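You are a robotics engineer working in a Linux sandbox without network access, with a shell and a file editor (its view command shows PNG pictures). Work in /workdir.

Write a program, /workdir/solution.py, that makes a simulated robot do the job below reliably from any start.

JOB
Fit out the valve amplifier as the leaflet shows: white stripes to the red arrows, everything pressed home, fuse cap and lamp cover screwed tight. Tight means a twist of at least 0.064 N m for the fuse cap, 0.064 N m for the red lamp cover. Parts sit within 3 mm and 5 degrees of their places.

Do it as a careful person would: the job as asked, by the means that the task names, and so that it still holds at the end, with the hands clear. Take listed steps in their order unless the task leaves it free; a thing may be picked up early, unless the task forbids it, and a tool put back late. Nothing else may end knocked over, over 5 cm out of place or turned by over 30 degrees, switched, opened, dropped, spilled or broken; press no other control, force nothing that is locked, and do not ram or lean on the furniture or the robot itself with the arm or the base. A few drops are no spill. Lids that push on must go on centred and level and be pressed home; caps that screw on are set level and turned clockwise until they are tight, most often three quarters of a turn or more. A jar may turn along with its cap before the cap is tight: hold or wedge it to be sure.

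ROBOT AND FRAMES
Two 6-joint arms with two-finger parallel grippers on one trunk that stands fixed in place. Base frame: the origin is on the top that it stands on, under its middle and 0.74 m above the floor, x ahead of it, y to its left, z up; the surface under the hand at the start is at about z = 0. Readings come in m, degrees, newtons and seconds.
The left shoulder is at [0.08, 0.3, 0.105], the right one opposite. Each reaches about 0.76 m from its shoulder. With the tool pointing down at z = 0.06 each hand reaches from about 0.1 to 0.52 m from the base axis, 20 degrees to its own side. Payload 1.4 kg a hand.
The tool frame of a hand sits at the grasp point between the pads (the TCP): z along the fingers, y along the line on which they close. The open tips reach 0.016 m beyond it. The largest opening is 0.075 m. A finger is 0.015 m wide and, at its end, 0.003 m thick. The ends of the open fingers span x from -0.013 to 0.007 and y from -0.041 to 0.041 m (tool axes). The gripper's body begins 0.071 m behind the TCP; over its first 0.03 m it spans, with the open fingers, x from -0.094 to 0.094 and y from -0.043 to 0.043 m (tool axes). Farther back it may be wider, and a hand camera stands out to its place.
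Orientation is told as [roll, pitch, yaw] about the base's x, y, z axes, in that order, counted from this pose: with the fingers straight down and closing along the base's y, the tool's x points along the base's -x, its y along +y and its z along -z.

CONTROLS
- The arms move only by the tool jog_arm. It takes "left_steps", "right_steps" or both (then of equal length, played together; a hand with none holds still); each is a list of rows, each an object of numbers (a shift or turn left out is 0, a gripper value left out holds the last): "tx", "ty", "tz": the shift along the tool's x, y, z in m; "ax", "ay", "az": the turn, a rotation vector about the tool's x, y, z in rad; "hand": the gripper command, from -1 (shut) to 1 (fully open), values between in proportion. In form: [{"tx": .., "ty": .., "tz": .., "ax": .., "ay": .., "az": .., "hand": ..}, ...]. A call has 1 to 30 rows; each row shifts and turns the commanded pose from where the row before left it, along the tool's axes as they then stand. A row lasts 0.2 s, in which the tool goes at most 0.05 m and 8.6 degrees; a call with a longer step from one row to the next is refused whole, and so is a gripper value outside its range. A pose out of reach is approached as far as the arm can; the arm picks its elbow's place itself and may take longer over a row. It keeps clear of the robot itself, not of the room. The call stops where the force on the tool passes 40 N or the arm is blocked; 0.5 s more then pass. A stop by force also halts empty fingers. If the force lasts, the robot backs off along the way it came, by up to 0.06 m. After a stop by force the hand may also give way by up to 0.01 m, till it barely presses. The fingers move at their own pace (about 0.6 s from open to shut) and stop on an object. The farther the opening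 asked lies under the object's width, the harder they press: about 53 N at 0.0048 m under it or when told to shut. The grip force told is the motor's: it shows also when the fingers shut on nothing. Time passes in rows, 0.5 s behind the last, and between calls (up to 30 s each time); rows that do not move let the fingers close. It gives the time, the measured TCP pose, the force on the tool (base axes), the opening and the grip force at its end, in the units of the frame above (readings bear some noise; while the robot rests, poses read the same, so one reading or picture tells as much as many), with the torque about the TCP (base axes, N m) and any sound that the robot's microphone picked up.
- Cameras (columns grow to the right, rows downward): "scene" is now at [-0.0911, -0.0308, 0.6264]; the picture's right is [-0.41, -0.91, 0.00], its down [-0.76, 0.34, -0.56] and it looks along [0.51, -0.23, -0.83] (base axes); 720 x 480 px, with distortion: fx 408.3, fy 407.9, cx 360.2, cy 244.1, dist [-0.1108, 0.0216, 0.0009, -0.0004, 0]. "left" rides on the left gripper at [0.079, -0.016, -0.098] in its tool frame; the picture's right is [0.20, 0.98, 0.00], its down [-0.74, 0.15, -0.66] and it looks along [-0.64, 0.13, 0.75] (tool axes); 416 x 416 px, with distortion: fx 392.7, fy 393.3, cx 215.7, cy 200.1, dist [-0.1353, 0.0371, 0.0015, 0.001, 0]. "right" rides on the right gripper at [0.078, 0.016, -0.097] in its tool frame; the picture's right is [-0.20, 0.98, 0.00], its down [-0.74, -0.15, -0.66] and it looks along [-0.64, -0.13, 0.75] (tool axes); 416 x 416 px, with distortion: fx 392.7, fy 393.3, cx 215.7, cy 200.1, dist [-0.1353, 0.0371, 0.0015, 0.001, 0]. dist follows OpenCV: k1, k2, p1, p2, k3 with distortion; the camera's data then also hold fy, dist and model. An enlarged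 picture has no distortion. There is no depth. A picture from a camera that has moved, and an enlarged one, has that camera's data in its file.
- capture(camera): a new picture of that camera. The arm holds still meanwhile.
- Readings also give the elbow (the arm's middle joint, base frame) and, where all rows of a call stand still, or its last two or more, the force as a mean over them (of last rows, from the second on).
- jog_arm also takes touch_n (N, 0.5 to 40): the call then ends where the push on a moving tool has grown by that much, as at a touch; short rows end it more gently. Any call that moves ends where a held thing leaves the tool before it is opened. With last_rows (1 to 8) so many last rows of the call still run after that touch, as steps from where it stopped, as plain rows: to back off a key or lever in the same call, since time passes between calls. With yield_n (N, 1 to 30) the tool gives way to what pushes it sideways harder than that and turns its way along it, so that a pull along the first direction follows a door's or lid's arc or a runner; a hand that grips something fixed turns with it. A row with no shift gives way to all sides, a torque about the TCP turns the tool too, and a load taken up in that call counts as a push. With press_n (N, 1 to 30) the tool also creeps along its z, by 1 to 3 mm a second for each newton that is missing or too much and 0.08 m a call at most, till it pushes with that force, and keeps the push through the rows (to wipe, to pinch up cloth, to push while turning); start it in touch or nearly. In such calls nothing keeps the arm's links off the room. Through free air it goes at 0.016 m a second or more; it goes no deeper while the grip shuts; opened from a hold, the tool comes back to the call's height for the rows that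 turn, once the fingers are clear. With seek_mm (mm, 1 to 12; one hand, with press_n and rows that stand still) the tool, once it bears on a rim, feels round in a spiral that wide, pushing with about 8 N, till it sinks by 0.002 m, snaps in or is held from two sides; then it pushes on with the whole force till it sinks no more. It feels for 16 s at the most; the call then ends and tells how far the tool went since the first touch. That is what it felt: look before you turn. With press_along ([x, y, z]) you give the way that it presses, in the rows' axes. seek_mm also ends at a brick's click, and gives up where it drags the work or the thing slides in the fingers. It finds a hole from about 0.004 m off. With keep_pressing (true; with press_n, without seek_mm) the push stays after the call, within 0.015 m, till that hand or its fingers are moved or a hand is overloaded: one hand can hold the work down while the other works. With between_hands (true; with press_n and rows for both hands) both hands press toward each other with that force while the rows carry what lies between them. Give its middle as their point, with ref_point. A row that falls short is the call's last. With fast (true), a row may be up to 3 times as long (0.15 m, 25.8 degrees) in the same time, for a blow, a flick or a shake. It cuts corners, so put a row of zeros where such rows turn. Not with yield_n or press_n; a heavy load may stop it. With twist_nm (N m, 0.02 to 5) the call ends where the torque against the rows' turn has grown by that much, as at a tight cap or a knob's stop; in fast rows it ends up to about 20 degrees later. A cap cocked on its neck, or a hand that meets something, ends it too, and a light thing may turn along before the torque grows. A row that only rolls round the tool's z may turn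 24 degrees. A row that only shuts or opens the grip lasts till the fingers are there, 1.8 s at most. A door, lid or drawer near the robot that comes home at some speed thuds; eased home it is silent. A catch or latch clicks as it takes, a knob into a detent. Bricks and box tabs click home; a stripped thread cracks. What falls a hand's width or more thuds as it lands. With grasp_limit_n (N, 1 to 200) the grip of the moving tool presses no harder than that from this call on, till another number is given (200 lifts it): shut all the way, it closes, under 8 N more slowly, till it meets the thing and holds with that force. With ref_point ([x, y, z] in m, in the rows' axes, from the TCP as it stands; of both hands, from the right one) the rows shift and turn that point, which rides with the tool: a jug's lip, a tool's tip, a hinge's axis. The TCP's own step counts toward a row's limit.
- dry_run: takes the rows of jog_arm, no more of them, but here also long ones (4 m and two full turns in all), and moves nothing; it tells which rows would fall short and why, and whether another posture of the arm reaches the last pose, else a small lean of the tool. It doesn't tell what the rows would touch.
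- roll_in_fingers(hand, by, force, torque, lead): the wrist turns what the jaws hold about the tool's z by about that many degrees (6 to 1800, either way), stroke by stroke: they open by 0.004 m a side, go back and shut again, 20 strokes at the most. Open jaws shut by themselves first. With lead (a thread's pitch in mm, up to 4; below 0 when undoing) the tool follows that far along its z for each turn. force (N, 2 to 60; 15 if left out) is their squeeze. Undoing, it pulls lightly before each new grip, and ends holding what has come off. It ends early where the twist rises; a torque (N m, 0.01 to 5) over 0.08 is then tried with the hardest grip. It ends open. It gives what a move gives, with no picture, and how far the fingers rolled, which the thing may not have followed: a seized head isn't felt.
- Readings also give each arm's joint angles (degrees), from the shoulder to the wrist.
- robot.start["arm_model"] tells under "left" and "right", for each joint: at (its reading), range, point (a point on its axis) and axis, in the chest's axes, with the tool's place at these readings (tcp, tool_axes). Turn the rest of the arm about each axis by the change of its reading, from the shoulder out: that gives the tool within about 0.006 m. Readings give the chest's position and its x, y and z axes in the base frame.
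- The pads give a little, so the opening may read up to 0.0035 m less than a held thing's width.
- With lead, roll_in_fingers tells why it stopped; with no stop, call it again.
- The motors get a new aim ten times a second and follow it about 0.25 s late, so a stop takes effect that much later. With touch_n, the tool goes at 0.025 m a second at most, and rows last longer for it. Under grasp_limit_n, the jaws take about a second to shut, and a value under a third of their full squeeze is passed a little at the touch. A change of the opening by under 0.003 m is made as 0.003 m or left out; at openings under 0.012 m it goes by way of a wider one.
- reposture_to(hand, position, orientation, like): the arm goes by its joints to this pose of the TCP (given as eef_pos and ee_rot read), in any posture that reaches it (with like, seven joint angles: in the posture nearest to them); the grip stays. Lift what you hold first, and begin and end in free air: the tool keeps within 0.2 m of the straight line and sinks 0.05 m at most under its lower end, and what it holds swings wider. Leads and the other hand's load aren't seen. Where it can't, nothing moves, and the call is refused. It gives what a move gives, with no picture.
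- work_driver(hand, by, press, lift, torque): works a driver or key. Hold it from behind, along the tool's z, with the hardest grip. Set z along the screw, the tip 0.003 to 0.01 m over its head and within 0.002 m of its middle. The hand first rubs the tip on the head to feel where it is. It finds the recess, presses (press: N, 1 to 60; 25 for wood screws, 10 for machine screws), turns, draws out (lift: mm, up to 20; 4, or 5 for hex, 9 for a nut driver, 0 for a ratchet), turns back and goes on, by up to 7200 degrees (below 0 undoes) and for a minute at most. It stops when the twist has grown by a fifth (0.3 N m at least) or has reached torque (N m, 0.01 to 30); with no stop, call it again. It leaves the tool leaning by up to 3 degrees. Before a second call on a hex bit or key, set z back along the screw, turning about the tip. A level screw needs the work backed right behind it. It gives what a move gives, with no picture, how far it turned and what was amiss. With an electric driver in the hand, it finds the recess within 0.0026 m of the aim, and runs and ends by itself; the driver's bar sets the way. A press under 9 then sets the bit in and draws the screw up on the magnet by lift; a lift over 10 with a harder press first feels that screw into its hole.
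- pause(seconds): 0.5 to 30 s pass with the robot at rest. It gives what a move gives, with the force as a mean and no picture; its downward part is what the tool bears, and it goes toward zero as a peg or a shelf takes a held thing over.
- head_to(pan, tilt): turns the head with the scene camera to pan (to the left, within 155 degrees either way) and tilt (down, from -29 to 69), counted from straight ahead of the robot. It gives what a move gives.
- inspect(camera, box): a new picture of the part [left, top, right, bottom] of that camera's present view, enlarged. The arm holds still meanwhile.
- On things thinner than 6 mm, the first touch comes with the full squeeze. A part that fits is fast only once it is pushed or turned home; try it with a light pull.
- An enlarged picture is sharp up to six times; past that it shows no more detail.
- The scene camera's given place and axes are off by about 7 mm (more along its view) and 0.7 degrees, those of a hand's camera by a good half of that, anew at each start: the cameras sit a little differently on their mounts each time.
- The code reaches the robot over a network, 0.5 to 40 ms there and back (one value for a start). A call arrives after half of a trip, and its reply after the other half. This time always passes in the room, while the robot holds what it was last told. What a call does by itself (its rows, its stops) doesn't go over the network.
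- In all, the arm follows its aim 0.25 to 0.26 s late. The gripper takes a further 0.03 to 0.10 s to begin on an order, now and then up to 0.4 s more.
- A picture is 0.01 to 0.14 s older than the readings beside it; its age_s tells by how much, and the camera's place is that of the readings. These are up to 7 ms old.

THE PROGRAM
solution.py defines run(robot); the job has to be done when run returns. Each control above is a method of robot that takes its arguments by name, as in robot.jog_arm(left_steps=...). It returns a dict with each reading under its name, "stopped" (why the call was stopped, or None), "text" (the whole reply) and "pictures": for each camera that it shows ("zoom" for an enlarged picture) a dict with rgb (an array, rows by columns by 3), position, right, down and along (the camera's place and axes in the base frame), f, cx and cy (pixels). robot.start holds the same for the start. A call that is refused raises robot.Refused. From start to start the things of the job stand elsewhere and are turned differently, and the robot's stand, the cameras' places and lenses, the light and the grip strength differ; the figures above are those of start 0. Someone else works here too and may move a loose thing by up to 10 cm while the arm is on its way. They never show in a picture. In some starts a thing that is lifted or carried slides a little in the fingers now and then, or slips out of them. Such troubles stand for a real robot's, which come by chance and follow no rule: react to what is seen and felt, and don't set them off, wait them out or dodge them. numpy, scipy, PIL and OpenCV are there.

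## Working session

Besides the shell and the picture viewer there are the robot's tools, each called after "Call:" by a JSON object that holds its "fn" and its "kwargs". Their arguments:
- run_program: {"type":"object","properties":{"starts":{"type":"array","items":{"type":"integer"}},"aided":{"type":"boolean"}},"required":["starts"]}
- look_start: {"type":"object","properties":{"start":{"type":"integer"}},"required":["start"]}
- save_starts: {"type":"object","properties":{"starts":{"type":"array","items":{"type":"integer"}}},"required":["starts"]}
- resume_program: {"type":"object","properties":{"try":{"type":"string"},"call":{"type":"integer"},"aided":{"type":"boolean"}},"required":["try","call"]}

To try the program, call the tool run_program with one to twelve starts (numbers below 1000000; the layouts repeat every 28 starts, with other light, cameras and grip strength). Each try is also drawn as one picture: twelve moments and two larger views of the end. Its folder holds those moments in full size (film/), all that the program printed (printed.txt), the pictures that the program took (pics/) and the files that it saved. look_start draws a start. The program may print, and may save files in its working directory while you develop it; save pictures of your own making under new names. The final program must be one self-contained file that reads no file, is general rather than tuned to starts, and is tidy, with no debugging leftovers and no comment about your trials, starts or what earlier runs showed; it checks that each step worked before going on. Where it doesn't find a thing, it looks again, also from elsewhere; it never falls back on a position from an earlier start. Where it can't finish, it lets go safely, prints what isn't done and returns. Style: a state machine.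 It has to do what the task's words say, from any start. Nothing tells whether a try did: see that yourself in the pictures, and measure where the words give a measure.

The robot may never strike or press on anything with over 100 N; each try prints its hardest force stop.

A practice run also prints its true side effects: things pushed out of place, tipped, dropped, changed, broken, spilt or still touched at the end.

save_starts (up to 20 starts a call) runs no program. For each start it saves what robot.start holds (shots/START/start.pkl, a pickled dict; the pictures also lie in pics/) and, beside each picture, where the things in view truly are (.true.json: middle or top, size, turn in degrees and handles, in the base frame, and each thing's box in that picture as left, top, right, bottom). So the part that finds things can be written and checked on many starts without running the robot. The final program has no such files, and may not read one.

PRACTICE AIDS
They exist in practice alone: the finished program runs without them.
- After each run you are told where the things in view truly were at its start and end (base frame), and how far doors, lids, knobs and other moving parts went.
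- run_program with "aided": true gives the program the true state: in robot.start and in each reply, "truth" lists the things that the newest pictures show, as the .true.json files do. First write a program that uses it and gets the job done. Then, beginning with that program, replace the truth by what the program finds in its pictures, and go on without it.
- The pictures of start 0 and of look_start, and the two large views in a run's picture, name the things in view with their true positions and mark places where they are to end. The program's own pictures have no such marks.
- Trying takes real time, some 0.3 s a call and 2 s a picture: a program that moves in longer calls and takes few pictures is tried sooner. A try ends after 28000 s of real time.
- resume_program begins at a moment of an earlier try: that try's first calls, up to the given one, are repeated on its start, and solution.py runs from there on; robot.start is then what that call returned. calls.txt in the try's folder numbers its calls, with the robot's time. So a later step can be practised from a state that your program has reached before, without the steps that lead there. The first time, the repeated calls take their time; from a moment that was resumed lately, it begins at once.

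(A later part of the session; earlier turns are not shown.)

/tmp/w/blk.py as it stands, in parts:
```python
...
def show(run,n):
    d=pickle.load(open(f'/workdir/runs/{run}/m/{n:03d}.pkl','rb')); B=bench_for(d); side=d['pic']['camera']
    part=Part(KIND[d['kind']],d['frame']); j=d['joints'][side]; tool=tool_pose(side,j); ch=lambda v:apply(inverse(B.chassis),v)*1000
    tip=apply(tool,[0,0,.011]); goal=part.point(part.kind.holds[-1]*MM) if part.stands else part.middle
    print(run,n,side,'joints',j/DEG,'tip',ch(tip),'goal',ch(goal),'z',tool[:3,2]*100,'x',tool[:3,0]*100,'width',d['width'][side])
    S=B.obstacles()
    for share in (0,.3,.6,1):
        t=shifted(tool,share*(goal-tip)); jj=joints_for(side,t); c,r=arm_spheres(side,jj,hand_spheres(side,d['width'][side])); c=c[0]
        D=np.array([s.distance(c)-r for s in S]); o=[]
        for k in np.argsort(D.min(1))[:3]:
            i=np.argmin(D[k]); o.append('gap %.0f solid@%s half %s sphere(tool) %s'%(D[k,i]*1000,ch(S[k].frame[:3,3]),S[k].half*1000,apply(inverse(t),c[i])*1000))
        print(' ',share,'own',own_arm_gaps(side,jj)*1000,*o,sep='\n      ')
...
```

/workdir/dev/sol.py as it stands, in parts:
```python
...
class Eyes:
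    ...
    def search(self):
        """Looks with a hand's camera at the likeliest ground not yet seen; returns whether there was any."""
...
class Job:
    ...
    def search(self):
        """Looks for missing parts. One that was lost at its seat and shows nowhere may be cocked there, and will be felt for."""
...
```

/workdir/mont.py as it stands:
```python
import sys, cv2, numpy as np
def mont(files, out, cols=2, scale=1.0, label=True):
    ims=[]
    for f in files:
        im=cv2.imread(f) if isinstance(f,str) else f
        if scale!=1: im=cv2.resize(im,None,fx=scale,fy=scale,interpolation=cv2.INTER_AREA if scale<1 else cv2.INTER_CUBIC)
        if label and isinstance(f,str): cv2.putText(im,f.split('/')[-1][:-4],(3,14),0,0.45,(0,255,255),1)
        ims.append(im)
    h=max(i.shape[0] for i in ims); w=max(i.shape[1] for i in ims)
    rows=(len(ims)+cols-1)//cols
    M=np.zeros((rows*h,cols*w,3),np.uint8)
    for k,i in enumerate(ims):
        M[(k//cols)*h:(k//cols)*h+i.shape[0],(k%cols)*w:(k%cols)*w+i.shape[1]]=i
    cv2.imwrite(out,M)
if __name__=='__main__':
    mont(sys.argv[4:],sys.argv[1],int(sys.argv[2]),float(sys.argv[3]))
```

View /workdir/runs/047_start134/film.png

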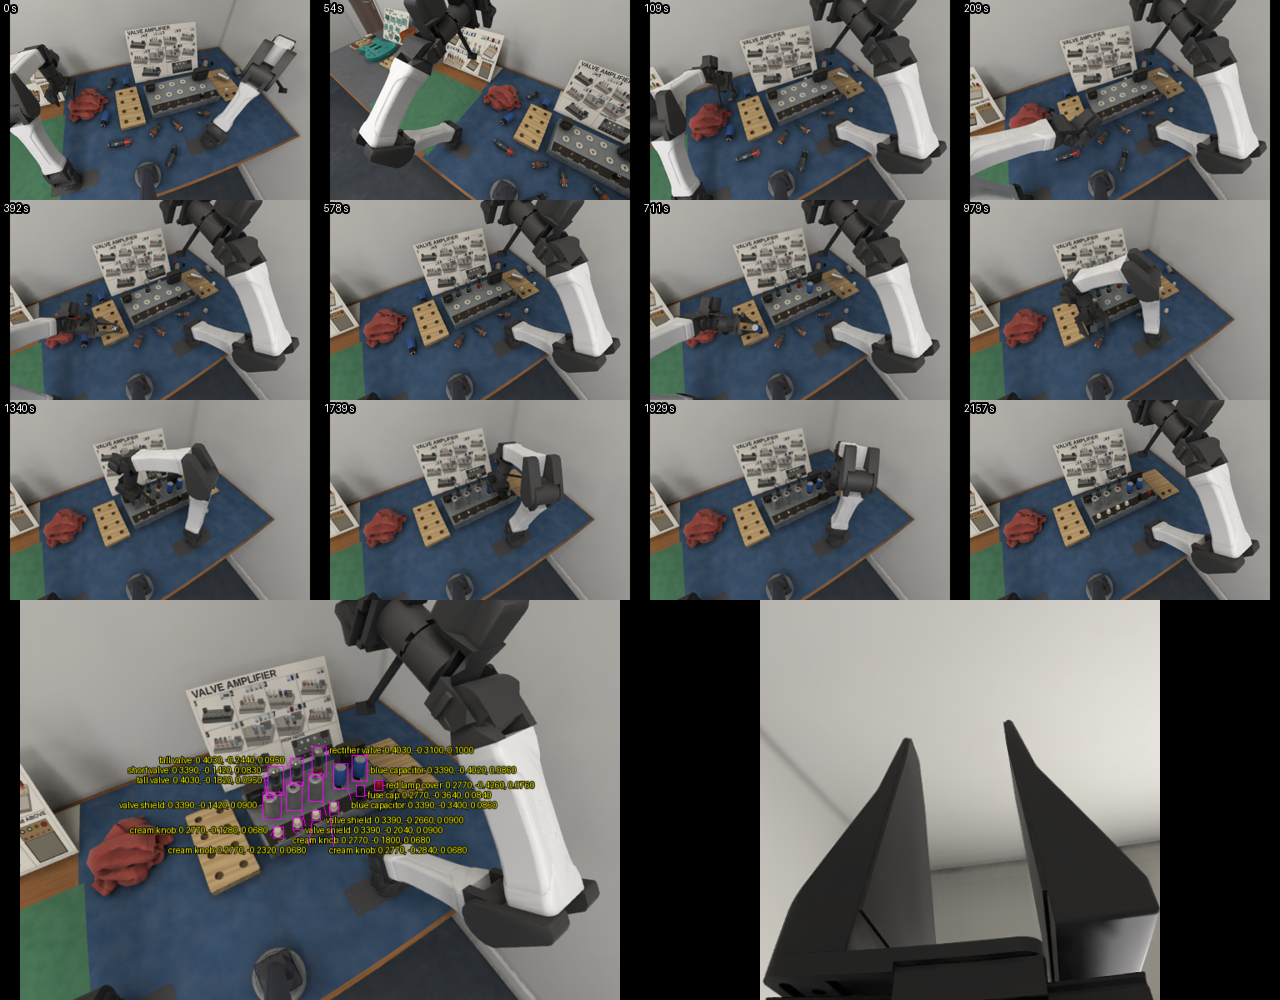

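```bash
cd /workdir; t(){ grep -v "search cpu\|hover miss\|twist\| level \|approach cpu\|grasp cpu" runs/047_start$1/log.txt | grep -B${3:-8} -A${4:-6} "TROUBLE.*$2" | cut -c1-175; echo "=========="; }; t 112 "" 7 5; t 115 "fuse cap" 22 22
```

```text
 139    check #1 q 0.54 moved [0.7 1.3 0.7] stripe 1 or 1 
 149    check #2 q 0.61 moved [ 0.6 -1.4 -0.3] stripe 1 or 1 
 154    way miss [-0.7 -1.7  6.6] F [8.6 3.3 6.9]
 156    way miss [-1.3  0.4  6.3] F [3.3 0.7 5. ]
 157    way miss [-1.5  0.7  5.4] F [2.1 0.3 4.1]
 158    settled in 5.0 s [-0.8  0.3  6.8]
 160    take w 29.8 miss [-0.4  1.6  6.1] F [2.6 0.6 4.6] toolz [ -4.9  12.3 -99.1] lean 83
 160 TROUBLE in grasp : the fingers did not close on the blue capacitor
 162 recover cpu 0.0 
 162 choose cpu 3.2 === short valve at [146.7 123.8  13.5] stands 0 may_seat 0 cost 9.6 right
 168    check #3 q 0.61 moved [-0.3  0.2  0.6] stripe 0 or 1 
 175    check #4 q 0.76 moved [-2.3  0.  -1. ] stripe 0 or 1 
 182    take w 27.0 miss [-0.3  0.1  0.8] F [-0.4  0.2  1.5] toolz [ 48.2  34.9 -80.4] lean 62
--
 442    check #40 q 0.79 moved [-0.1 -1.1  0.3] stripe 0 or 1 
 446    resync off [-0.9  0.2 -5. ] moved [-1.1 -0.5 -1. ] 0.8s
 446    check #41 q 0.59 moved [-0.8 -0.9  0.2] stripe 0 or 1 
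 448    way miss [-0.2  1.2  5.9] F [4.8 3.4 1.8]
 450    take w 31.9 miss [-0.2 -0.6  0.1] F [1.5 1.7 1.5] toolz [ 47.8  28.7 -83. ] lean 55
 451    inhand #42 q 0.46 reg 0 stripe 0 d [-0.1 -0.9  0.3] [ 0.3 -0.  -0. ] foot [229.9 305.1  37.7] 
 454    ! jog_arm stopped in row 5 (right hand): the held thing left the tool; the commanded pose is now the measured one
 454 TROUBLE in carry : the right arm has stopped: stopped in row 5 (right hand): the held thing left the tool; the commanded pose is now the measured one
 454    GIVE UP blue capacitor [184.6 289.3 109.8]
 457 recover cpu 0.0 
 459 choose cpu 0.0 
 464 check_chassis cpu 0.2 
 464 choose cpu 3.0 === blue capacitor at [123.4 180.4  16.5] stands 0 may_seat 1 cost 5.5 right
 471    check #43 q 0.57 moved [-0.5  1.9  1.9] stripe 1 or 1 
 475    check #44 q 0.71 moved [ 0.8 -2.  -1. ] stripe 1 or 1 
 478    way miss [ 0.7 -2.2 12. ] F [-2.7 -1.7  4.7]
 478 TROUBLE in grasp : the hand is held up on its way
 480 recover cpu 0.0 
 483    check #45 q 0.57 moved [-0.8  1.3  0.5] stripe 1 or 1 
 496    resync off [-4.9  0.8  3.8] moved [0.2 0.4 0.2] 0.7s
 503 choose cpu 3.0 === blue capacitor at [122.7 181.5  17.9] stands 0 may_seat 1 cost 7.2 right
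 514    check #46 q 0.57 moved [-0.4 -0.2 -0.2] stripe 1 or 1 
--
 526    way miss [-0.1 -0.7  8.2] F [0.8 0.6 6.2]
 527    settled in 5.0 s [-0.2 -0.3  8.6]
 529    take w 31.6 miss [-0.1 -0.3  8. ] F [2.7 0.4 6.2] toolz [  -0.3    0.4 -100. ] lean 90
 530    inhand #48 q 0.73 reg 0 stripe 1 d [-1.  -0.3  0.4] [-0.1  0.1  0.1] foot [ 91.9 224.6  39.5] 
 534 carry cpu 0.1 -> lay [-274.6  420.7   17. ] toolz [   0.5   -1.8 -100. ]
 534    inhand #49 q 0.70 reg 0 stripe 1 d [-0.3  0.7 -0.1] [ 0.2  0.2 -0.1] foot [-275.5  416.8   31.2] 
 536    ! jog_arm stopped in row 1 (right hand): the held thing left the tool; the commanded pose is now the measured one
 536 TROUBLE in set_down : the right arm has stopped: stopped in row 1 (right hand): the held thing left the tool; the commanded pose is now the measured one
 536    GIVE UP blue capacitor [-239.3  399.2   36.4]
 538 recover cpu 0.0 
 541 choose cpu 0.0 
 546 check_chassis cpu 0.2 
 546 choose cpu 2.7 === blue capacitor at [-244.   407.9   18.1] stands 0 may_seat 1 cost 2.0 right
==========
1532    take w 18.3 miss [-0.5  0.3  0.4] F [-1.3  1.8  0.5] toolz [ 13.4 -51.3 -84.8] lean 32
1533    inhand #173 q 0.84 reg 0 stripe 1 d [ 0.7 -0.5  0.3] [-0.  -0.2  0. ] foot [-133.5 -431.6   28.1] 
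1540 carry cpu 1.1 -> stand [-159.3  379.5    0. ] toolz [ -0.3  53.7 -84.4]
1540    inhand #174 q 0.92 reg 0 stripe 1 d [-0.2  0.4  0.2] [0.  0.2 0. ] foot [-158.8  380.6   22.2] 
1544 set_down cpu 0.2 
1544 choose cpu 1.0 === fuse cap at [-159.3  379.5    9. ] stands 1 may_seat 1 cost 0.5 right
1548    check #175 q 0.80 moved [-1.8 -1.1 -0.8] stripe 0 or 1 
1549    way miss [1.6 0.2 4.9] F [-0.5  1.3  1. ]
1551    take w 18.8 miss [ 0.3 -0.1 -0.4] F [-0.3  0.2  1. ] toolz [ -7.5  13.2 -98.8] lean 8
1552    inhand #176 q 0.77 reg 0 stripe 1 d [0.7 0.3 0. ] [-0.2 -0.3  0. ] foot [-159.3  373.5   30.4] 
1558 carry cpu 0.4 -> SEAT [-63.7 -86.   78. ] toolz [  8.4 -12.4 -98.9]
1558    inhand #177 q 0.66 reg 0 stripe 1 d [-0.1 -0.4 -0.4] [-0.3 -0.2  0. ] foot [-59.2 -85.  108.9] 
1558    holder [-63.5 -85.7  55.5] d [0.2 0.3 0. ]
1570    stir 3.1 from [-64.7 -85.4  79.1] F [ 2.6 -0.4  5.4]
1578    push 8.0 foot [-63.1 -87.3  75.9] F [0.3 0.1 7.4]
1578    lower -> True foot [-63.1 -87.3  75.9] aim [-63.5 -85.7  78. ]
1581 insert cpu 0.3 
1581    tipped fit q 0.42 tilt 3 (plain 0.41)
1581    CONFIRM #178 fuse cap q 0.41 d [-0.3  0.4 -0.3] tilt 1.8  
1581 confirm cpu 0.3 
1584    tipped fit q 0.43 tilt 0 (plain 0.40)
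1584    CONFIRM #179 fuse cap q 0.40 d [ 0.5 -0.9 -0.9] tilt 0.6  
1584 TROUBLE in look_again : the fuse cap does not show in its seat
1584    GIVE UP fuse cap [-63.5 -85.7  87. ]
1584 recover cpu 0.0 
1617 choose cpu 0.0 
1621 check_chassis cpu 0.1 
1621 choose cpu 1.1 === fuse cap at [-63.5 -85.7  87. ] stands 1 may_seat 1 cost 0.5 right
1625    check #180 q 0.56 moved [ 0.7  0.3 -0.8] stripe 0 or 1 
1629    take w 18.8 miss [-1.4 -0.6 -0. ] F [-1.1 -1.8  1.4] toolz [ 11.7   7.5 -99. ] lean 8
1630    inhand #181 q 0.72 reg 10 stripe 1 d [-0.7  0.2 -0.3] [0.2 0.1 0. ] foot [-59.6 -86.2  97.4] 
1635 carry cpu 0.1 -> SEAT [-63.7 -86.   78. ] toolz [  4.2 -12.8 -99.1]
1635    inhand #182 q 0.58 reg 0 stripe 1 d [ 0.1  0.2 -0.3] [ 0.3 -0.1 -0. ] foot [-63.5 -85.  105. ] 
1635    holder [-63.  -85.9  55.5] d [0.7 0.1 0. ]
1642    stir 3.1 from [-63.1 -86.3  79.5] F [0.9 0.7 3.6]
1650    push 8.0 foot [-63.6 -87.4  76.8] F [0.8 0.7 6.2]
1650    lower -> True foot [-63.6 -87.4  76.8] aim [-63.  -85.9  78. ]
1652 insert cpu 0.3 
1652    tipped fit q 0.41 tilt 3 (plain 0.37)
1652    CONFIRM #183 fuse cap q 0.37 d [-0.4  0.6  0.1] tilt 2.1  
1652 confirm cpu 0.4 
1652 choose cpu 0.0 
1658    CONFIRM #184 fuse cap q 0.71 d [-0.9  1.3 -0.6] tilt 0.3  
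1721    ! jog_arm stopped in row 5 (right hand): the held thing left the tool; the commanded pose is now the measured one
1732 screw cpu 0.9 
==========
```

```bash
cd /workdir; t(){ grep -v "search cpu\|hover miss\|twist\| level \|approach cpu\|grasp cpu" runs/047_start$1/log.txt | grep -B${3:-8} -A${4:-6} "TROUBLE.*$2" | cut -c1-175; echo "=========="; }; t 121 "grasp" 6 3; grep -c "way miss" runs/047*/log.txt | tr '\n' ' '; python - <<'E'
import glob,re
for f in sorted(glob.glob('/workdir/runs/047*/log.txt')):
    last=None; seen=set(); part=''
    for l in open(f):
        m=re.search(r'(check|CONFIRM|REFOUND) #(\d+)',l)
        if m: last=int(m[2])
        if '===' in l: part=l.split('===')[1][:48]
        if 'way miss' in l:
            v=[float(x) for x in re.search(r'miss \[(.*?)\]',l)[1].split()]; F=[float(x) for x in re.search(r'F \[(.*?)\]',l)[1].split()]
            if F[2]>3.5 and last not in seen: seen.add(last); print(f[14:26],last,part,v,F)
E
```

```text
 574 confirm cpu 0.3 
 574 choose cpu 2.5 === blue capacitor at [160.6 250.8  17.6] stands 0 may_seat 1 cost 10.0 left
 582    check #63 q 0.48 moved [-0.3  1.1  1. ] stripe 0 or 1 
 590    check #64 q 0.71 moved [-0.5  0.3 -1.2] stripe 0 or 1 
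 594    way miss [1.8 1.3 5. ] F [1.2 0.2 1.6]
 595    way miss [-0.1  3.3 10.8] F [-3.2  3.3  4.4]
 595 TROUBLE in grasp : the hand is held up on its way
 597 recover cpu 0.0 
 597 choose cpu 2.6 === blue capacitor at [159.5 252.3  17.3] stands 0 may_seat 1 cost 9.9 left
 604    check #65 q 0.74 moved [-0.8 -1.  -0.1] stripe 0 or 1 
 610    check #66 q 0.54 moved [3.5 3.1 1. ] stripe 0 or 1 
 616    take w 29.6 miss [ 1.6 -0.9  0.3] F [-1.8 -0.4  0.5] toolz [-12.5 -83.1 -54.1] lean 32
 617    MISTAKEN #67 q 0.17 
 617 TROUBLE in grasp : what the fingers hold does not look like the blue capacitor
 617 recover cpu 0.0 
 623 carry cpu 0.1 -> lay [-119.7  435.4   13.5] toolz [ 28.5  49.8 -81.9]
 623    MISTAKEN #68 q 0.11 
==========
runs/047_start112/log.txt:9 runs/047_start115/log.txt:2 runs/047_start116/log.txt:2 runs/047_start117/log.txt:1 runs/047_start121/log.txt:6 runs/047_start123/log.txt:3 runs/047_start125/log.txt:1 runs/047_start127/log.txt:1 runs/047_start133/log.txt:2 runs/047_start134/log.txt:2 runs/047_start135/log.txt:1 runs/047_start136/log.txt:1 047_start112 2  blue capacitor at [123.6 179.6  17.2] stands 0  [-0.7, -1.7, 6.6] [8.6, 3.3, 6.9]
047_start112 44  blue capacitor at [123.4 180.4  16.5] stands 0  [0.7, -2.2, 12.0] [-2.7, -1.7, 4.7]
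047_start112 47  blue capacitor at [122.7 181.5  17.9] stands 0  [-0.8, -0.5, 8.6] [5.8, 1.0, 6.3]
047_start121 64  blue capacitor at [160.6 250.8  17.6] stands 0  [-0.1, 3.3, 10.8] [-3.2, 3.3, 4.4]
```

```bash
cd /workdir/dev; sed -i 's/^show(.*//' /tmp/w/blk.py; sed -i 's/for share in (0,.3,.6,1)/for share in (.5,1)/' /tmp/w/blk.py; cat >> /tmp/w/blk.py <<'E'
for a in sys.argv[1:]: r,n=a.split('#'); show(r,int(n))
E
python /tmp/w/blk.py 047_start112#2 047_start112#44 047_start112#47 047_start121#64 | grep -v "^ *$\|own\|^ *\[" ; cd ..; rm -f /tmp/a.png; python mont.py /tmp/a.png 4 0.45 runs/047_start112/m/0{01,02,44,47}.jpg runs/047_start121/m/0{64,65,66,67}.jpg
```

```text
047_start112 2 right joints [17. 51. 46. 83. 84. 67.] tip [135. 166.  59.] goal [125. 179.  17.] z [  -2.    9. -100.] x [-63.  77.   9.] width 0.0418
      0.5
      gap 3 solid@[ 66. 158.  52.] half [24. 26. 52.] sphere(tool) [  1. -40. -52.]
      gap 6 solid@[  4.  -2. -22.] half [ 95. 190.  78.] sphere(tool) [  2. -26. -10.]
      gap 19 solid@[133. 124.  13.] half [14. 14. 24.] sphere(tool) [-12. -23.   8.]
      1
      gap -3 solid@[ 66. 158.  52.] half [24. 26. 52.] sphere(tool) [  1. -40. -52.]
      gap -2 solid@[  4.  -2. -22.] half [ 95. 190.  78.] sphere(tool) [  1. -28. -22.]
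      gap 9 solid@[133. 124.  13.] half [14. 14. 24.] sphere(tool) [-26. -26. -10.]
047_start112 44 right joints [11. 39. 72. 61. 73. 64.] tip [136. 149.  50.] goal [124. 180.  17.] z [  8.  31. -95.] x [-63.  75.  19.] width 0.0437
      0.5
      gap -0 solid@[  4.  -2. -22.] half [ 95. 190.  78.] sphere(tool) [  1. -29. -22.]
      gap 2 solid@[ 66. 158.  52.] half [24. 26. 52.] sphere(tool) [  1. -35. -36.]
      gap 14 solid@[ 62.  96. 109.] half [16. 16. 36.] sphere(tool) [ -9. -31. -76.]
      1
      gap -11 solid@[ 66. 158.  52.] half [24. 26. 52.] sphere(tool) [  1. -41. -52.]
      gap -8 solid@[  4.  -2. -22.] half [ 95. 190.  78.] sphere(tool) [  1. -35. -36.]
      gap 15 solid@[122.  79.  14.] half [14. 14. 19.] sphere(tool) [-48. -35. -36.]
047_start112 47 right joints [17. 51. 46. 83. 90. 70.] tip [140. 155.  55.] goal [124. 181.  17.] z [   1.   -0. -100.] x [-60.  80.  -1.] width 0.0437
      0.5
      gap 1 solid@[ 66. 158.  52.] half [24. 26. 52.] sphere(tool) [  1. -41. -52.]
      gap 5 solid@[  4.  -2. -22.] half [ 95. 190.  78.] sphere(tool) [  2. -27. -10.]
      gap 23 solid@[263.  -3. 131.] half [  2. 210. 152.] sphere(tool) [-77.  41. -52.]
      1
      gap -7 solid@[ 66. 158.  52.] half [24. 26. 52.] sphere(tool) [  1. -41. -52.]
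      gap -5 solid@[  4.  -2. -22.] half [ 95. 190.  78.] sphere(tool) [  1. -29. -22.]
      gap 21 solid@[263.  -3. 131.] half [  2. 210. 152.] sphere(tool) [-77.  41. -52.]
047_start121 64 left joints [ 25.  42.  63.  56.  72. -43.] tip [154. 240.  57.] goal [160. 252.  17.] z [ 18. -42. -89.] x [-28.  85. -45.] width 0.049
      0.5
      gap 7 solid@[ 17. 287. -39.] half [124.  62.  61.] sphere(tool) [  5. -26.  14.]
      gap 36 solid@[ 66. 158.  52.] half [24. 26. 52.] sphere(tool) [-77. -44. -52.]
      gap 37 solid@[248.  -9. 131.] half [  2. 210. 152.] sphere(tool) [-77.  44. -52.]
      1
      gap -9 solid@[ 17. 287. -39.] half [124.  62.  61.] sphere(tool) [  5. -26.  14.]
      gap 31 solid@[248.  -9. 131.] half [  2. 210. 152.] sphere(tool) [-77.  44. -52.]
      gap 31 solid@[196. 318.  15.] half [14. 14. 19.] sphere(tool) [  2.  29. -10.]
```

View /tmp/a.png

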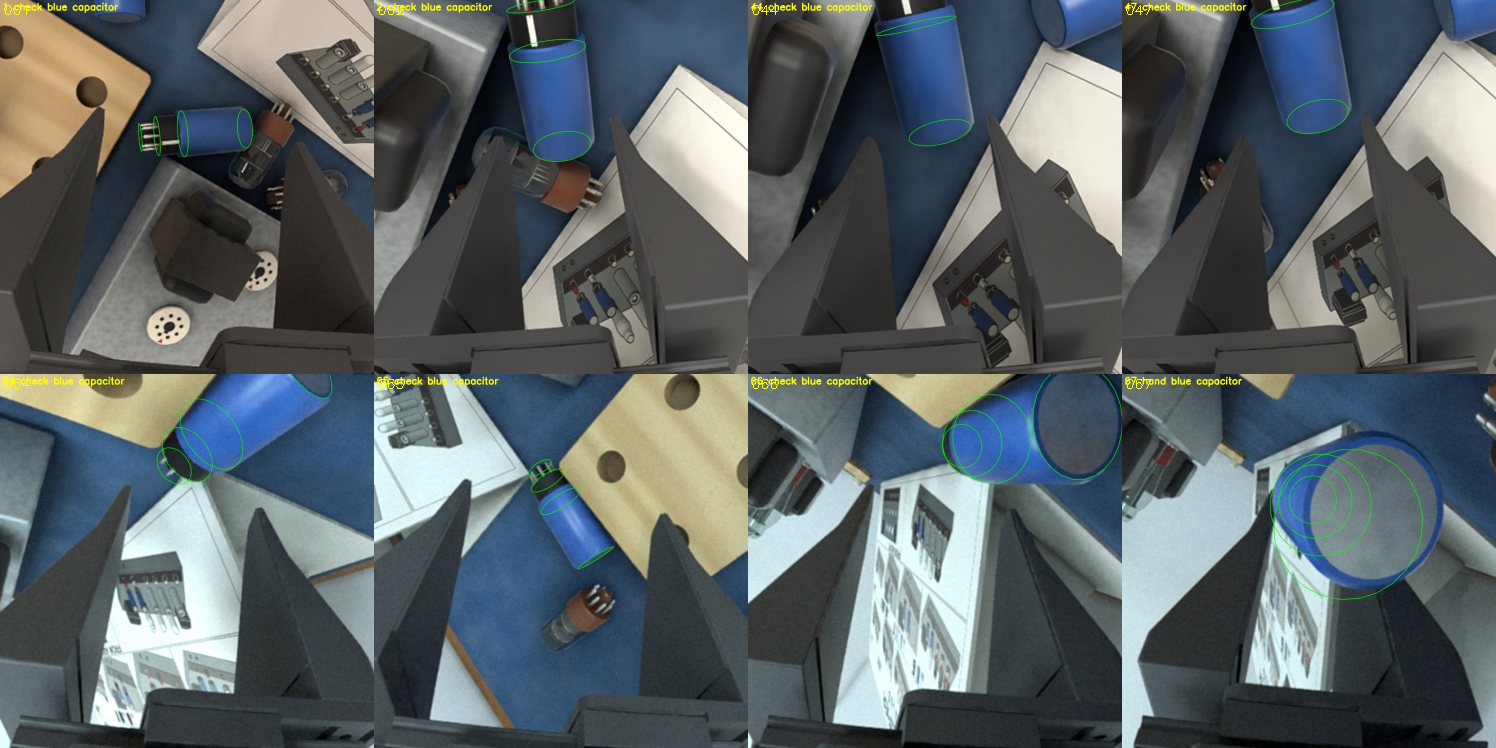

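```bash
cd /workdir; t(){ grep -v "search cpu\|hover miss\|twist\| level \|approach cpu\|grasp cpu" runs/047_start$1/log.txt | grep -B${3:-8} -A${4:-6} "TROUBLE.*$2" | cut -c1-165; echo "=========="; }; t 125 "go in" 32 4 | head -100; t 116 route 4 3; t 117 route 4 3
```

```text
 501    settled in 3.4 s [-0.2  0.6  1.1]
 502    take w 37.1 miss [-0.3  0.4  0.8] F [1.2 1.9 0.8] toolz [ 13.5   5.4 -98.9] lean 8
 504    inhand #50 q 0.65 reg 0 stripe 0 d [ 0.6  0.5 -0.3] [  0.5  -0.6 164. ] foot [-74.7 258.   33.8] 
 508    resync off [-1.2 -0.8 -5.4] moved [-0.8 -1.3 -4.1] 0.8s
 508    rack right n 3 True el 54 d [-0.4 -0.8] 0.2 cam moved [0.2 0.1 0.2] [ 0. -0. -0.]
 511 carry cpu 0.3 -> hole [-73.4 256.4   8. ] toolz [ 12.4  -1.7 -99.2]
 511    inhand #51 q 0.31 reg 29 stripe 0 d [-6.2 -6.3  6.4] [-4.5  5.1 -0.2] foot [-80.4 254.9  46.6] 
 511    rack right n 3 True el 42 d [0.3 0.3] -0.1 cam moved [0.3 0.2 0.5] [ 0.1 -0.1  0. ]
 512    inhand #52 q 0.33 reg 24 stripe 0 d [24.1  8.  -6.2] [  4.1 -15.8  -0.6] foot [-51.3 249.4  29. ] 
 512    rack right n 3 True el 36 d [0.3 0.3] 0.0 cam moved [0.2 0.1 0.4] [ 0.  -0.1 -0. ]
 514    inhand #53 q 0.30 reg 22 stripe 0 d [-0.8 -0.6 -0.1] [-0.3  0.3 -0. ] foot [-72.4 256.4  38.9] 
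 514    rack right n 3 True el 51 d [ 0.1 -0.1] -0.0 cam moved [0.4 0.5 0.8] [ 0.1 -0.1 -0. ]
 522    push 4.0 foot [-77.3 254.1  21.8] F [-0.7 -1.6  1.5]
 522    slide [-0.6 -0.8  0. ] -> False foot [-77.3 254.1  21.8] aim [-73.2 257.3   8. ]
 522    inhand #54 q 0.25 reg 23 stripe 0 d [ 0.8  0.2 -2. ] [0. 0. 0.] foot [-75.7 253.8  20. ] 
 522    rack right n 2 True el 52 d [-0.7 -0.6] 0.1 cam moved [0.3 0.4 0.5] [ 0.1 -0.1  0. ]
 532    push 4.0 foot [-83.4 245.4  19.8] F [1.2 2.8 4.8]
 532    slide [-0.6 -0.8  0. ] -> False foot [-83.4 245.4  19.8] aim [-73.9 256.5   8. ]
 532    inhand #55 q 0.29 reg 19 stripe 0 d [-0. -0.  0.] [0. 0. 0.] foot [-83.3 245.7  20. ] 
 532    rack right n 2 True el 52 d [0.  0.2] -0.0 cam moved [0.  0.2 0.3] [ 0. -0.  0.]
 542    push 4.0 foot [-79.5 247.8  20.2] F [5.7 6.5 6.4]
 542    slide [-0.6 -0.8  0. ] -> False foot [-79.5 247.8  20.2] aim [-70.7 254.6   8. ]
 542    inhand #56 q 0.28 reg 23 stripe 0 d [ 0.2  0.  -0.4] [ 0. -0. -0.] foot [-79.2 247.8  20. ] 
 542    rack right n 1 False el 52 d [0. 0.] 0.0 cam moved [ 0. -0. -0.] [0. 0. 0.]
 552    push 4.0 foot [-86.8 246.9  20.1] F [2.9 4.4 4.9]
 552    slide [-0.6 -0.8  0. ] -> False foot [-86.8 246.9  20.1] aim [-77.1 259.    8. ]
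 552    inhand #57 q 0.32 reg 17 stripe 0 d [-1.5 -0.2 -0.3] [-0.1  1.8 -0. ] foot [-87.7 247.3  20. ] 
 552    rack right n 2 True el 52 d [-0.   0.3] -0.0 cam moved [-0.   0.1  0.1] [ 0. -0.  0.]
 562    push 4.0 foot [-80.9 248.8  19.8] F [1.9 2.4 4.5]
 562    slide [-0.6 -0.8  0. ] -> False foot [-80.9 248.8  19.8] aim [-73.9 257.1   8. ]
 562    inhand #58 q 0.30 reg 24 stripe 0 d [ 0.6 -0.2  0.2] [ 0.  -0.3 -0. ] foot [-80.9 248.7  20. ] 
 562    rack right n 1 False el 50 d [0. 0.] 0.0 cam moved [-0. -0. -0.] [0. 0. 0.]
 562 TROUBLE in set_down : the rectifier valve does not go in
 563 recover cpu 0.0 
 566    resync off [-1.6 -2.   0.1] moved [-0.9 -0.9 -1.7] 0.7s
 566    rack right n 3 True el 69 d [-0.1 -0.2] -0.1 cam moved [0.1 0.2 0.2] [ 0. -0.  0.]
 569 carry cpu 0.3 -> hole [-73.4 256.4   8. ] toolz [  3.8   5.8 -99.8]
 569    inhand #59 q 0.30 reg 6 stripe 0 d [-0.2 -0.4  0.1] [-0.1  0.1 -0. ] foot [-72.  257.2  41.9] 
 569    rack right n 2 True el 50 d [-0.1  0.3] -0.0 cam moved [ 0.1 -0.1  0. ] [-0. -0. -0.]
 578    push 4.0 foot [-77.5 253.8  19.8] F [1.6 0.6 4.9]
 578    slide [-0.5 -0.8  0. ] -> False foot [-77.5 253.8  19.8] aim [-74.1 257.4   8. ]
 578    inhand #60 q 0.30 reg 8 stripe 0 d [-0.2  0.2  0.2] [ 0.  -0.1 -0. ] foot [-76.7 253.9  20. ] 
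 578    rack right n 1 False el 50 d [0. 0.] 0.0 cam moved [ 0. -0. -0.] [0. 0. 0.]
 587    push 4.0 foot [-78.5 252.5  20. ] F [0.3 0.  6.4]
 587    slide [-0.5 -0.8  0. ] -> False foot [-78.5 252.5  20. ] aim [-74.1 257.4   8. ]
 587    inhand #61 q 0.30 reg 8 stripe 0 d [0.1 0.3 0.1] [0.1 0.1 0. ] foot [-78.2 253.   20. ] 
 587    rack right n 1 False el 50 d [0. 0.] 0.0 cam moved [ 0.  0. -0.] [0. 0. 0.]
 597    push 4.0 foot [-67.4 250.3  16.8] F [1.3 1.  4.8]
 598    stir 2.0 from [-67.1 251.5  16.1] F [ 0.1 -0.8  4. ]
 605    push 8.0 foot [-65.5 252.7  15.4] F [1.1 0.9 8.5]
 605    slide [-0.5 -0.8  0. ] -> False foot [-65.5 252.7  15.4] aim [-70.9 255.3   8. ]
 611    touch_rim -> True foot [-65.2 266.9  20.4] aim [-74.1 257.4   8. ]
 611    inhand #62 q 0.30 reg 0 stripe 0 d [-0.3 -0.5 -0.4] [-0.3  0.1 -0. ] foot [-65.9 266.9  20. ] 
 611    rack right n 2 True el 50 d [-0.7  0.3] 0.1 cam moved [0.3 0.1 0.3] [ 0.  -0.1 -0. ]
 620    push 4.0 foot [-82.4 255.5  19.8] F [ 1.1 -0.7  3.5]
 620    slide [-0.5 -0.8  0. ] -> False foot [-82.4 255.5  19.8] aim [-78.  259.6   8. ]
 620    inhand #63 q 0.30 reg 8 stripe 0 d [-0.1  0.2  0.1] [0.1 0.3 0. ] foot [-81.7 256.1  20. ] 
 620    rack right n 1 False el 50 d [0. 0.] 0.0 cam moved [-0.  0. -0.] [0. 0. 0.]
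 630    push 4.0 foot [-78.9 253.4  20. ] F [0.8 0.4 3.8]
 630    slide [-0.5 -0.8  0. ] -> False foot [-78.9 253.4  20. ] aim [-74.8 257.5   8. ]
 630    inhand #64 q 0.31 reg 8 stripe 0 d [-0.4 -0.   0. ] [-0.1  0.1 -0. ] foot [-79.  253.8  20. ] 
 630    rack right n 1 False el 50 d [0. 0.] 0.0 cam moved [-0. -0. -0.] [0. 0. 0.]
 630 TROUBLE in set_down : the rectifier valve does not go in
 631 recover cpu 0.0 
 637 carry cpu 0.6 -> lay [-120.6 -422.4   13. ] toolz [ 78.1 -37.5 -50. ]
 637    inhand #65 q 0.25 reg 0 stripe 0 d [ 0. -0.  0.] [-0.  0. -0.] foot [-122.8 -418.3   30.1] 
 642 set_down cpu 0.9 
==========
 564 set_down cpu 1.1 
 564 choose cpu 0.8 === blue capacitor at [-74.7 258.5  49. ] stands 1 may_seat 1 cost 2.2 left
 572    rack left n 4 True el 25 d [ 0.8 -1.1] -0.1 cam moved [ 0.4 -0.1  0.2] [-0.  -0.1  0. ]
 572    check #67 q 0.65 moved [0.4 0.7 0.6] stripe 1 or 1 
 574 TROUBLE in approach : no free route
 574 recover cpu 0.0 
 574 choose cpu 0.8 === blue capacitor at [-73.7 258.3  49.3] stands 1 may_seat 1 cost 2.2 left
 580    check #68 q 0.69 moved [-0.3  0.3  0.1] stripe 1 or 1 
==========
 298    push 4.0 foot [-74.9 258.    9.4] F [ 3.  -2.1 -0.3]
 298    slide [-0.9  0.4  0. ] -> True foot [-74.1 257.5   8.4] aim [-73.2 256.2   8. ]
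 301 set_down cpu 0.5 
 301 choose cpu 0.5 === tall valve at [-73.2 256.2  58. ] stands 1 may_seat 1 cost 1.0 right
 304 TROUBLE in approach : no free route
 304 recover cpu 0.0 
 304 choose cpu 0.5 === tall valve at [-73.2 256.2  58. ] stands 1 may_seat 1 cost 2.3 left
 309    check #27 q 0.59 moved [-2.2  2.2  0.3] stripe 0 or 1 
==========
```

```bash
cd /workdir; grep -v "search cpu\|hover miss\|twist\| level \|approach cpu\|grasp cpu\|push" runs/047_start134/log.txt | sed -n '1,400p' | awk '/tall valve/{f=1} f' | head -110 | cut -c1-165
```

```text
  97 choose cpu 1.1 === tall valve at [218.2 363.4  15.7] stands 0 may_seat 1 cost 3.1 left
 103    resync off [-0.5  0.1  4.4] moved [-0.7  0.2  0.4] 0.7s
 103    check #3 q 0.52 moved [ 2.8  0.6 -0.8] stripe 0 or 1 
 110    check #4 q 0.44 moved [-2.2  0.3 -0.4] stripe 0 or 1 
 112    resync off [ 0.3  1.7 -4.7] moved [ 0.1  1.6 -1.1] 0.8s
 112    check #5 q 0.39 moved [-0.9  1.5  0. ] stripe 0 or 1 
 116    take w 30.0 miss [-0.6 -0.3  0.7] F [ 1.4 -0.3  2.1] toolz [ 52.2 -25.1 -81.5] lean 55
 117    inhand #6 q 0.38 reg 0 stripe 0 d [0.3 0.6 0. ] [ 0.4 -0.4 -0. ] foot [260.  344.4  39.3] 
 122    resync off [ 0.2 -0.4 -4.2] moved [-0.2  0.3 -0.8] 0.8s
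 122    rack left n 5 True el 86 d [-2.1  0.1] -0.0 cam moved [ 0.6 -0.1  0.6] [-0.  -0.1 -0. ]
 124 carry cpu 0.3 -> hole [-72.1 256.9   8. ] toolz [-39.5 -69.7 -59.9]
 124    inhand #7 q 0.52 reg 0 stripe 0 d [23.  21.  -4.9] [ 16.8 -17.8  -2.6] foot [-64.3 270.8  32. ] 
 124    rack left n 1 False el 75 d [0. 0.] 0.0 cam moved [0. 0. 0.] [0. 0. 0.]
 126    inhand #8 q 0.62 reg 0 stripe 0 d [ 0.  -0.3  0.1] [-0.2  0.2 -0. ] foot [-74.9 258.6  37.1] 
 126    rack left n 2 True el 76 d [-0.7 -0.1] -0.2 cam moved [0.6 0.3 0.1] [-0.  -0.   0.1]
 134    slide [-0.8  0.6  0. ] -> False foot [-84.8 261.1  17.8] aim [-75.  257.2   8. ]
 134    inhand #9 q 0.61 reg 0 stripe 0 d [-0.3  0.2  2.2] [ 0.1 -0.1 -0. ] foot [-84.4 261.   20. ] 
 134    rack left n 3 True el 76 d [-0.   0.1] -0.1 cam moved [ 0.5 -0.3  0.8] [-0.1 -0.1 -0. ]
 142    slide [ 0.8 -0.6 -0. ] -> False foot [-68.1 249.7  20.2] aim [-75.1 257.4   8. ]
 142    inhand #10 q 0.49 reg 0 stripe 0 d [-0.4 -0.7 -0.2] [-0.5  0.5 -0. ] foot [-67.8 250.4  20. ] 
 142    rack left n 1 False el 78 d [0. 0.] 0.0 cam moved [-0.  0.  0.] [0. 0. 0.]
 152    slide [-0.8  0.6  0. ] -> False foot [-85.  257.4  20.2] aim [-77.5 254.4   8. ]
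 152    inhand #11 q 0.47 reg 0 stripe 0 d [ 0.5  0.4 -0.2] [ 0.4 -0.4 -0. ] foot [-85.4 256.9  20. ] 
 152    rack left n 3 True el 77 d [-0.1 -0.1] 0.0 cam moved [ 0.4 -0.2  0.5] [-0.1 -0.1 -0. ]
 160    slide [ 0.8 -0.6 -0. ] -> False foot [-65.4 254.7  20.1] aim [-72.7 260.2   8. ]
 160    inhand #12 q 0.53 reg 0 stripe 0 d [-0.3  0.1 -0.1] [-0.1  0.1 -0. ] foot [-65.1 254.6  20. ] 
 160    rack left n 1 False el 77 d [0. 0.] 0.0 cam moved [-0.  0.  0.] [0. 0. 0.]
 169    slide [-0.8  0.6  0. ] -> False foot [-84.9 259.4  20. ] aim [-75.1 257.2   8. ]
 169    inhand #13 q 0.52 reg 0 stripe 0 d [ 0.2  0.  -0. ] [ 0.1 -0.1 -0. ] foot [-85.1 259.4  20. ] 
 169    rack left n 3 True el 77 d [-0.1 -0.2] -0.1 cam moved [ 0.4 -0.2  0.5] [-0.  -0.1 -0. ]
 169 TROUBLE in set_down : the tall valve does not go in
 171 recover cpu 0.0 
 176    rack left n 3 True el 70 d [1.  0.4] 0.3 cam moved [ 0.2 -0.1  0.4] [-0.  -0.1 -0. ]
 178 carry cpu 0.5 -> hole [-72.1 256.9   8. ] toolz [ 48.2  12.7 -86.7]
 178    inhand #14 q 0.51 reg 0 stripe 0 d [-0.6 -0.3 -0.1] [-0.  0. -0.] foot [-112.6  246.4   39. ] 
 178    rack left n 1 False el 76 d [0. 0.] 0.0 cam moved [0. 0. 0.] [0. 0. 0.]
 180    inhand #15 q 0.52 reg 6 stripe 0 d [ 0.1  0.5 -0.1] [ 0.1 -0.1 -0. ] foot [-75.  258.   37.3] 
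 180    rack left n 2 True el 77 d [ 0. -0.] -0.0 cam moved [-0.1 -0.  -0.1] [0. 0. 0.]
 189    slide [-0.2  1.   0. ] -> False foot [-72.6 266.9  19.4] aim [-74. 257.   8.]
 189    inhand #16 q 0.55 reg 0 stripe 0 d [ 0.1 -0.2  0.6] [-0.1  0.1 -0. ] foot [-72.6 266.7  20. ] 
 189    rack left n 2 True el 78 d [-1.  -0.4] -0.0 cam moved [ 0.5 -0.   0.7] [-0.  -0.1  0. ]
 198    slide [-0.2  1.   0. ] -> False foot [-74.6 262.2  20.5] aim [-75.1 256.7   8. ]
 198    inhand #17 q 0.53 reg 0 stripe 0 d [-0.1  0.1 -0.5] [ 0.1 -0.1 -0. ] foot [-74.6 262.3  20. ] 
 198    rack left n 2 True el 77 d [-0.3 -0.3] -0.1 cam moved [0.3 0.  0.4] [-0.  -0.1  0. ]
 206    slide [-0.2  1.   0. ] -> False foot [-80.1 264.2  19.9] aim [-79.2 255.7   8. ]
 206    inhand #18 q 0.53 reg 0 stripe 0 d [ 0.3 -0.   0.1] [-0.  0. -0.] foot [-79.9 264.   20. ] 
 206    rack left n 2 True el 78 d [0.3 0.3] 0.0 cam moved [ 0.1 -0.2  0.4] [-0.  -0.1 -0. ]
 216    slide [-0.2  1.   0. ] -> False foot [-71.5 267.5  20. ] aim [-71.3 257.6   8. ]
 216    inhand #19 q 0.57 reg 0 stripe 0 d [-0.1  0.1  0. ] [ 0. -0. -0.] foot [-71.5 267.6  20. ] 
 216    rack left n 2 True el 78 d [0.5 0.5] 0.1 cam moved [ 0.  -0.2  0.3] [-0. -0. -0.]
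 224    slide [-0.2  1.   0. ] -> False foot [-74.8 264.4  20.1] aim [-74.6 257.    8. ]
 224    inhand #20 q 0.56 reg 0 stripe 0 d [ 0.4 -0.  -0.1] [-0.  0. -0.] foot [-74.5 264.2  20. ] 
 224    rack left n 2 True el 78 d [ 0.2 -0.2] 0.0 cam moved [ 0.2 -0.   0.3] [-0. -0. -0.]
 224 TROUBLE in set_down : the tall valve does not go in
 225 recover cpu 0.0 
 235 TROUBLE in carry : there is no place for the tall valve as it was held
 237 recover cpu 0.0 
 237 choose cpu 0.0 
 240 check_chassis cpu 0.2 
 240 choose cpu 1.0 === tall valve at [-294.8  161.3   15.4] stands 0 may_seat 1 cost 3.9 right
 245    check #21 q 0.47 moved [-2.5 -2.2  0.6] stripe 0 or 1 
 245    GIVE UP short valve [-155.2  193.3   14.4]
 245    would not reach right [5.9]
 245    would not reach right [4.5]
 253    check #22 q 0.52 moved [1.5 3.1 2.9] stripe 0 or 1 
 256    check #23 q 0.48 moved [0.7 0.  0. ] stripe 0 or 1 
 260    take w 30.0 miss [-0.5 -1.1 -1.9] F [-0.6  0.6  0.4] toolz [-36.9  32.9 -86.9] lean 120
 261    inhand #24 q 0.42 reg 0 stripe 0 d [-0.2  0.7  0. ] [-0.1 -0.   0. ] foot [-244.9  114.4   45.9] 
 270 carry cpu 0.7 -> lay [-122.6 -272.6   16. ] toolz [-42.4 -24.5 -87.2]
 270    inhand #25 q 0.47 reg 0 stripe 0 d [ 0.7 -0.2  0.1] [0.1 0.  0. ] foot [-122.5 -270.6   37.4] 
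 275 set_down cpu 0.4 
 275 choose cpu 1.1 === tall valve at [-166.  -297.3   16. ] stands 0 may_seat 1 cost 2.0 right
 279    check #26 q 0.51 moved [-1.7  1.5  1.5] stripe 0 or 1 
 282    check #27 q 0.43 moved [-0.7  2.  -0.9] stripe 0 or 1 
 287    take w 30.0 miss [ 0.7  1.1 -0.8] F [-0.1 -0.1  0.9] toolz [ 42.2  24.8 -87.2] lean 60
 288    inhand #28 q 0.45 reg 0 stripe 0 d [ 1.1 -0.3 -0.4] [-0.2 -0.7  0. ] foot [-138.2 -276.7   43.2] 
 295    rack right n 4 True el 42 d [2.  0.9] 0.1 cam moved [0.5 0.  0.3] [-0.  -0.1 -0. ]
 299    resync off [-1.  -0.8 -3. ] moved [-0.5 -1.3 -1.6] 0.7s
 299 carry cpu 1.9 -> hole [-74.4 256.8   8. ] toolz [ 42.8  73.6 -52.5]
 299    inhand #29 q 0.57 reg 0 stripe 0 d [0.2 1.8 0.1] [ 0.3 -0.1 -0. ] foot [-79.  252.2  35. ] 
 299    rack right n 2 True el -9 d [-0.1  0.6] -0.1 cam moved [ 0.5 -0.6 -0.1] [-0.1 -0.  -0.1]
 300    inhand #30 q 0.57 reg 0 stripe 0 d [-0.1  0.2  0.1] [-0.1 -0.   0. ] foot [-75.  255.3  36.6] 
 300    rack right n 2 True el -10 d [ 0.5 -0. ] -0.1 cam moved [-0.6  0.1 -0.5] [-0.   0.1  0.1]
 310    slide [-0.7 -0.8  0. ] -> True foot [-76.  254.5   9.2] aim [-72.1 258.4   8. ]
 314 set_down cpu 0.9 
 314 choose cpu 1.1 === tall valve at [-72.1 258.4  58. ] stands 1 may_seat 1 cost 0.4 right
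 319    rack right n 4 True el 41 d [-2.3 -2.6] 0.5 cam moved [0.6 0.2 0.4] [ 0.1 -0.1 -0. ]
 319    check #31 q 0.54 moved [-0.5  0.5  0.1] stripe 1 or 1 
 324    take w 30.7 miss [-0.  -0.2  0.4] F [-0.6  0.6  2.6] toolz [  9.8  -9.9 -99. ] lean 8
 325    inhand #32 q 0.46 reg 7 stripe 1 d [-0.2  0.1 -5.3] [0.4 0.2 0. ] foot [-75.7 253.7  22.4] 
 329 carry cpu 0.2 -> SEAT [62. 34. 45.] toolz [ 13.6   0.6 -99.1]
 329    inhand #33 q 0.50 reg 17 stripe 1 d [-0.1  0.2  0.4] [-0.   0.1  0.1] foot [60.5 32.8 72.5] 
 329    holder [62.  34.  55.5] d [ 0. -0.  0.]
 336    lower -> True foot [62.  34.5 45.8] aim [62. 34. 45.]
 344 insert cpu 0.5 
 344    CONFIRM #34 tall valve q 0.51 d [-2.1  0.2  1.4] tilt 2.3  stripe 0 0.0
 344 confirm cpu 0.3 
 344 choose cpu 0.0 
 347    CONFIRM #35 tall valve q 0.52 d [ 0.1 -0.2  0.9] tilt 0.4  stripe 0 -0.0
 359    ! jog_arm heard: snap
 361 press cpu 0.3 
 361    CONFIRM #36 tall valve q 0.55 d [-0.2  0.1 -0.1] tilt 0.6  stripe 0 0.0
 361 confirm cpu 0.2 
 361 choose cpu 0.5 === rectifier valve at [-169.5  365.3   17. ] stands 0 may_seat 1 cost 3.1 left
 366    check #37 q 0.54 moved [-0.9 -0.6  1. ] stripe 0 or 1 
 373    check #38 q 0.62 moved [-0.3 -0.8  1.2] stripe 0 or 1 
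 374    check #39 q 0.60 moved [ 0.  -0.1  0.5] stripe 0 or 1 
 378    take w 29.0 miss [-1.8  0.2 -1.7] F [0.4 0.1 0.9] toolz [ -2.1 -42.5 -90.5] lean 60
 379    inhand #40 q 0.37 reg 0 stripe 0 d [0.2 0.6 0. ] [0.7 0.  0. ] foot [-177.   325.3   41.5] 
 384    rack left n 6 True el 71 d [-0.2  0.4] 0.0 cam moved [ 0.1  0.2 -0.4] [ 0.1 -0.   0. ]
```

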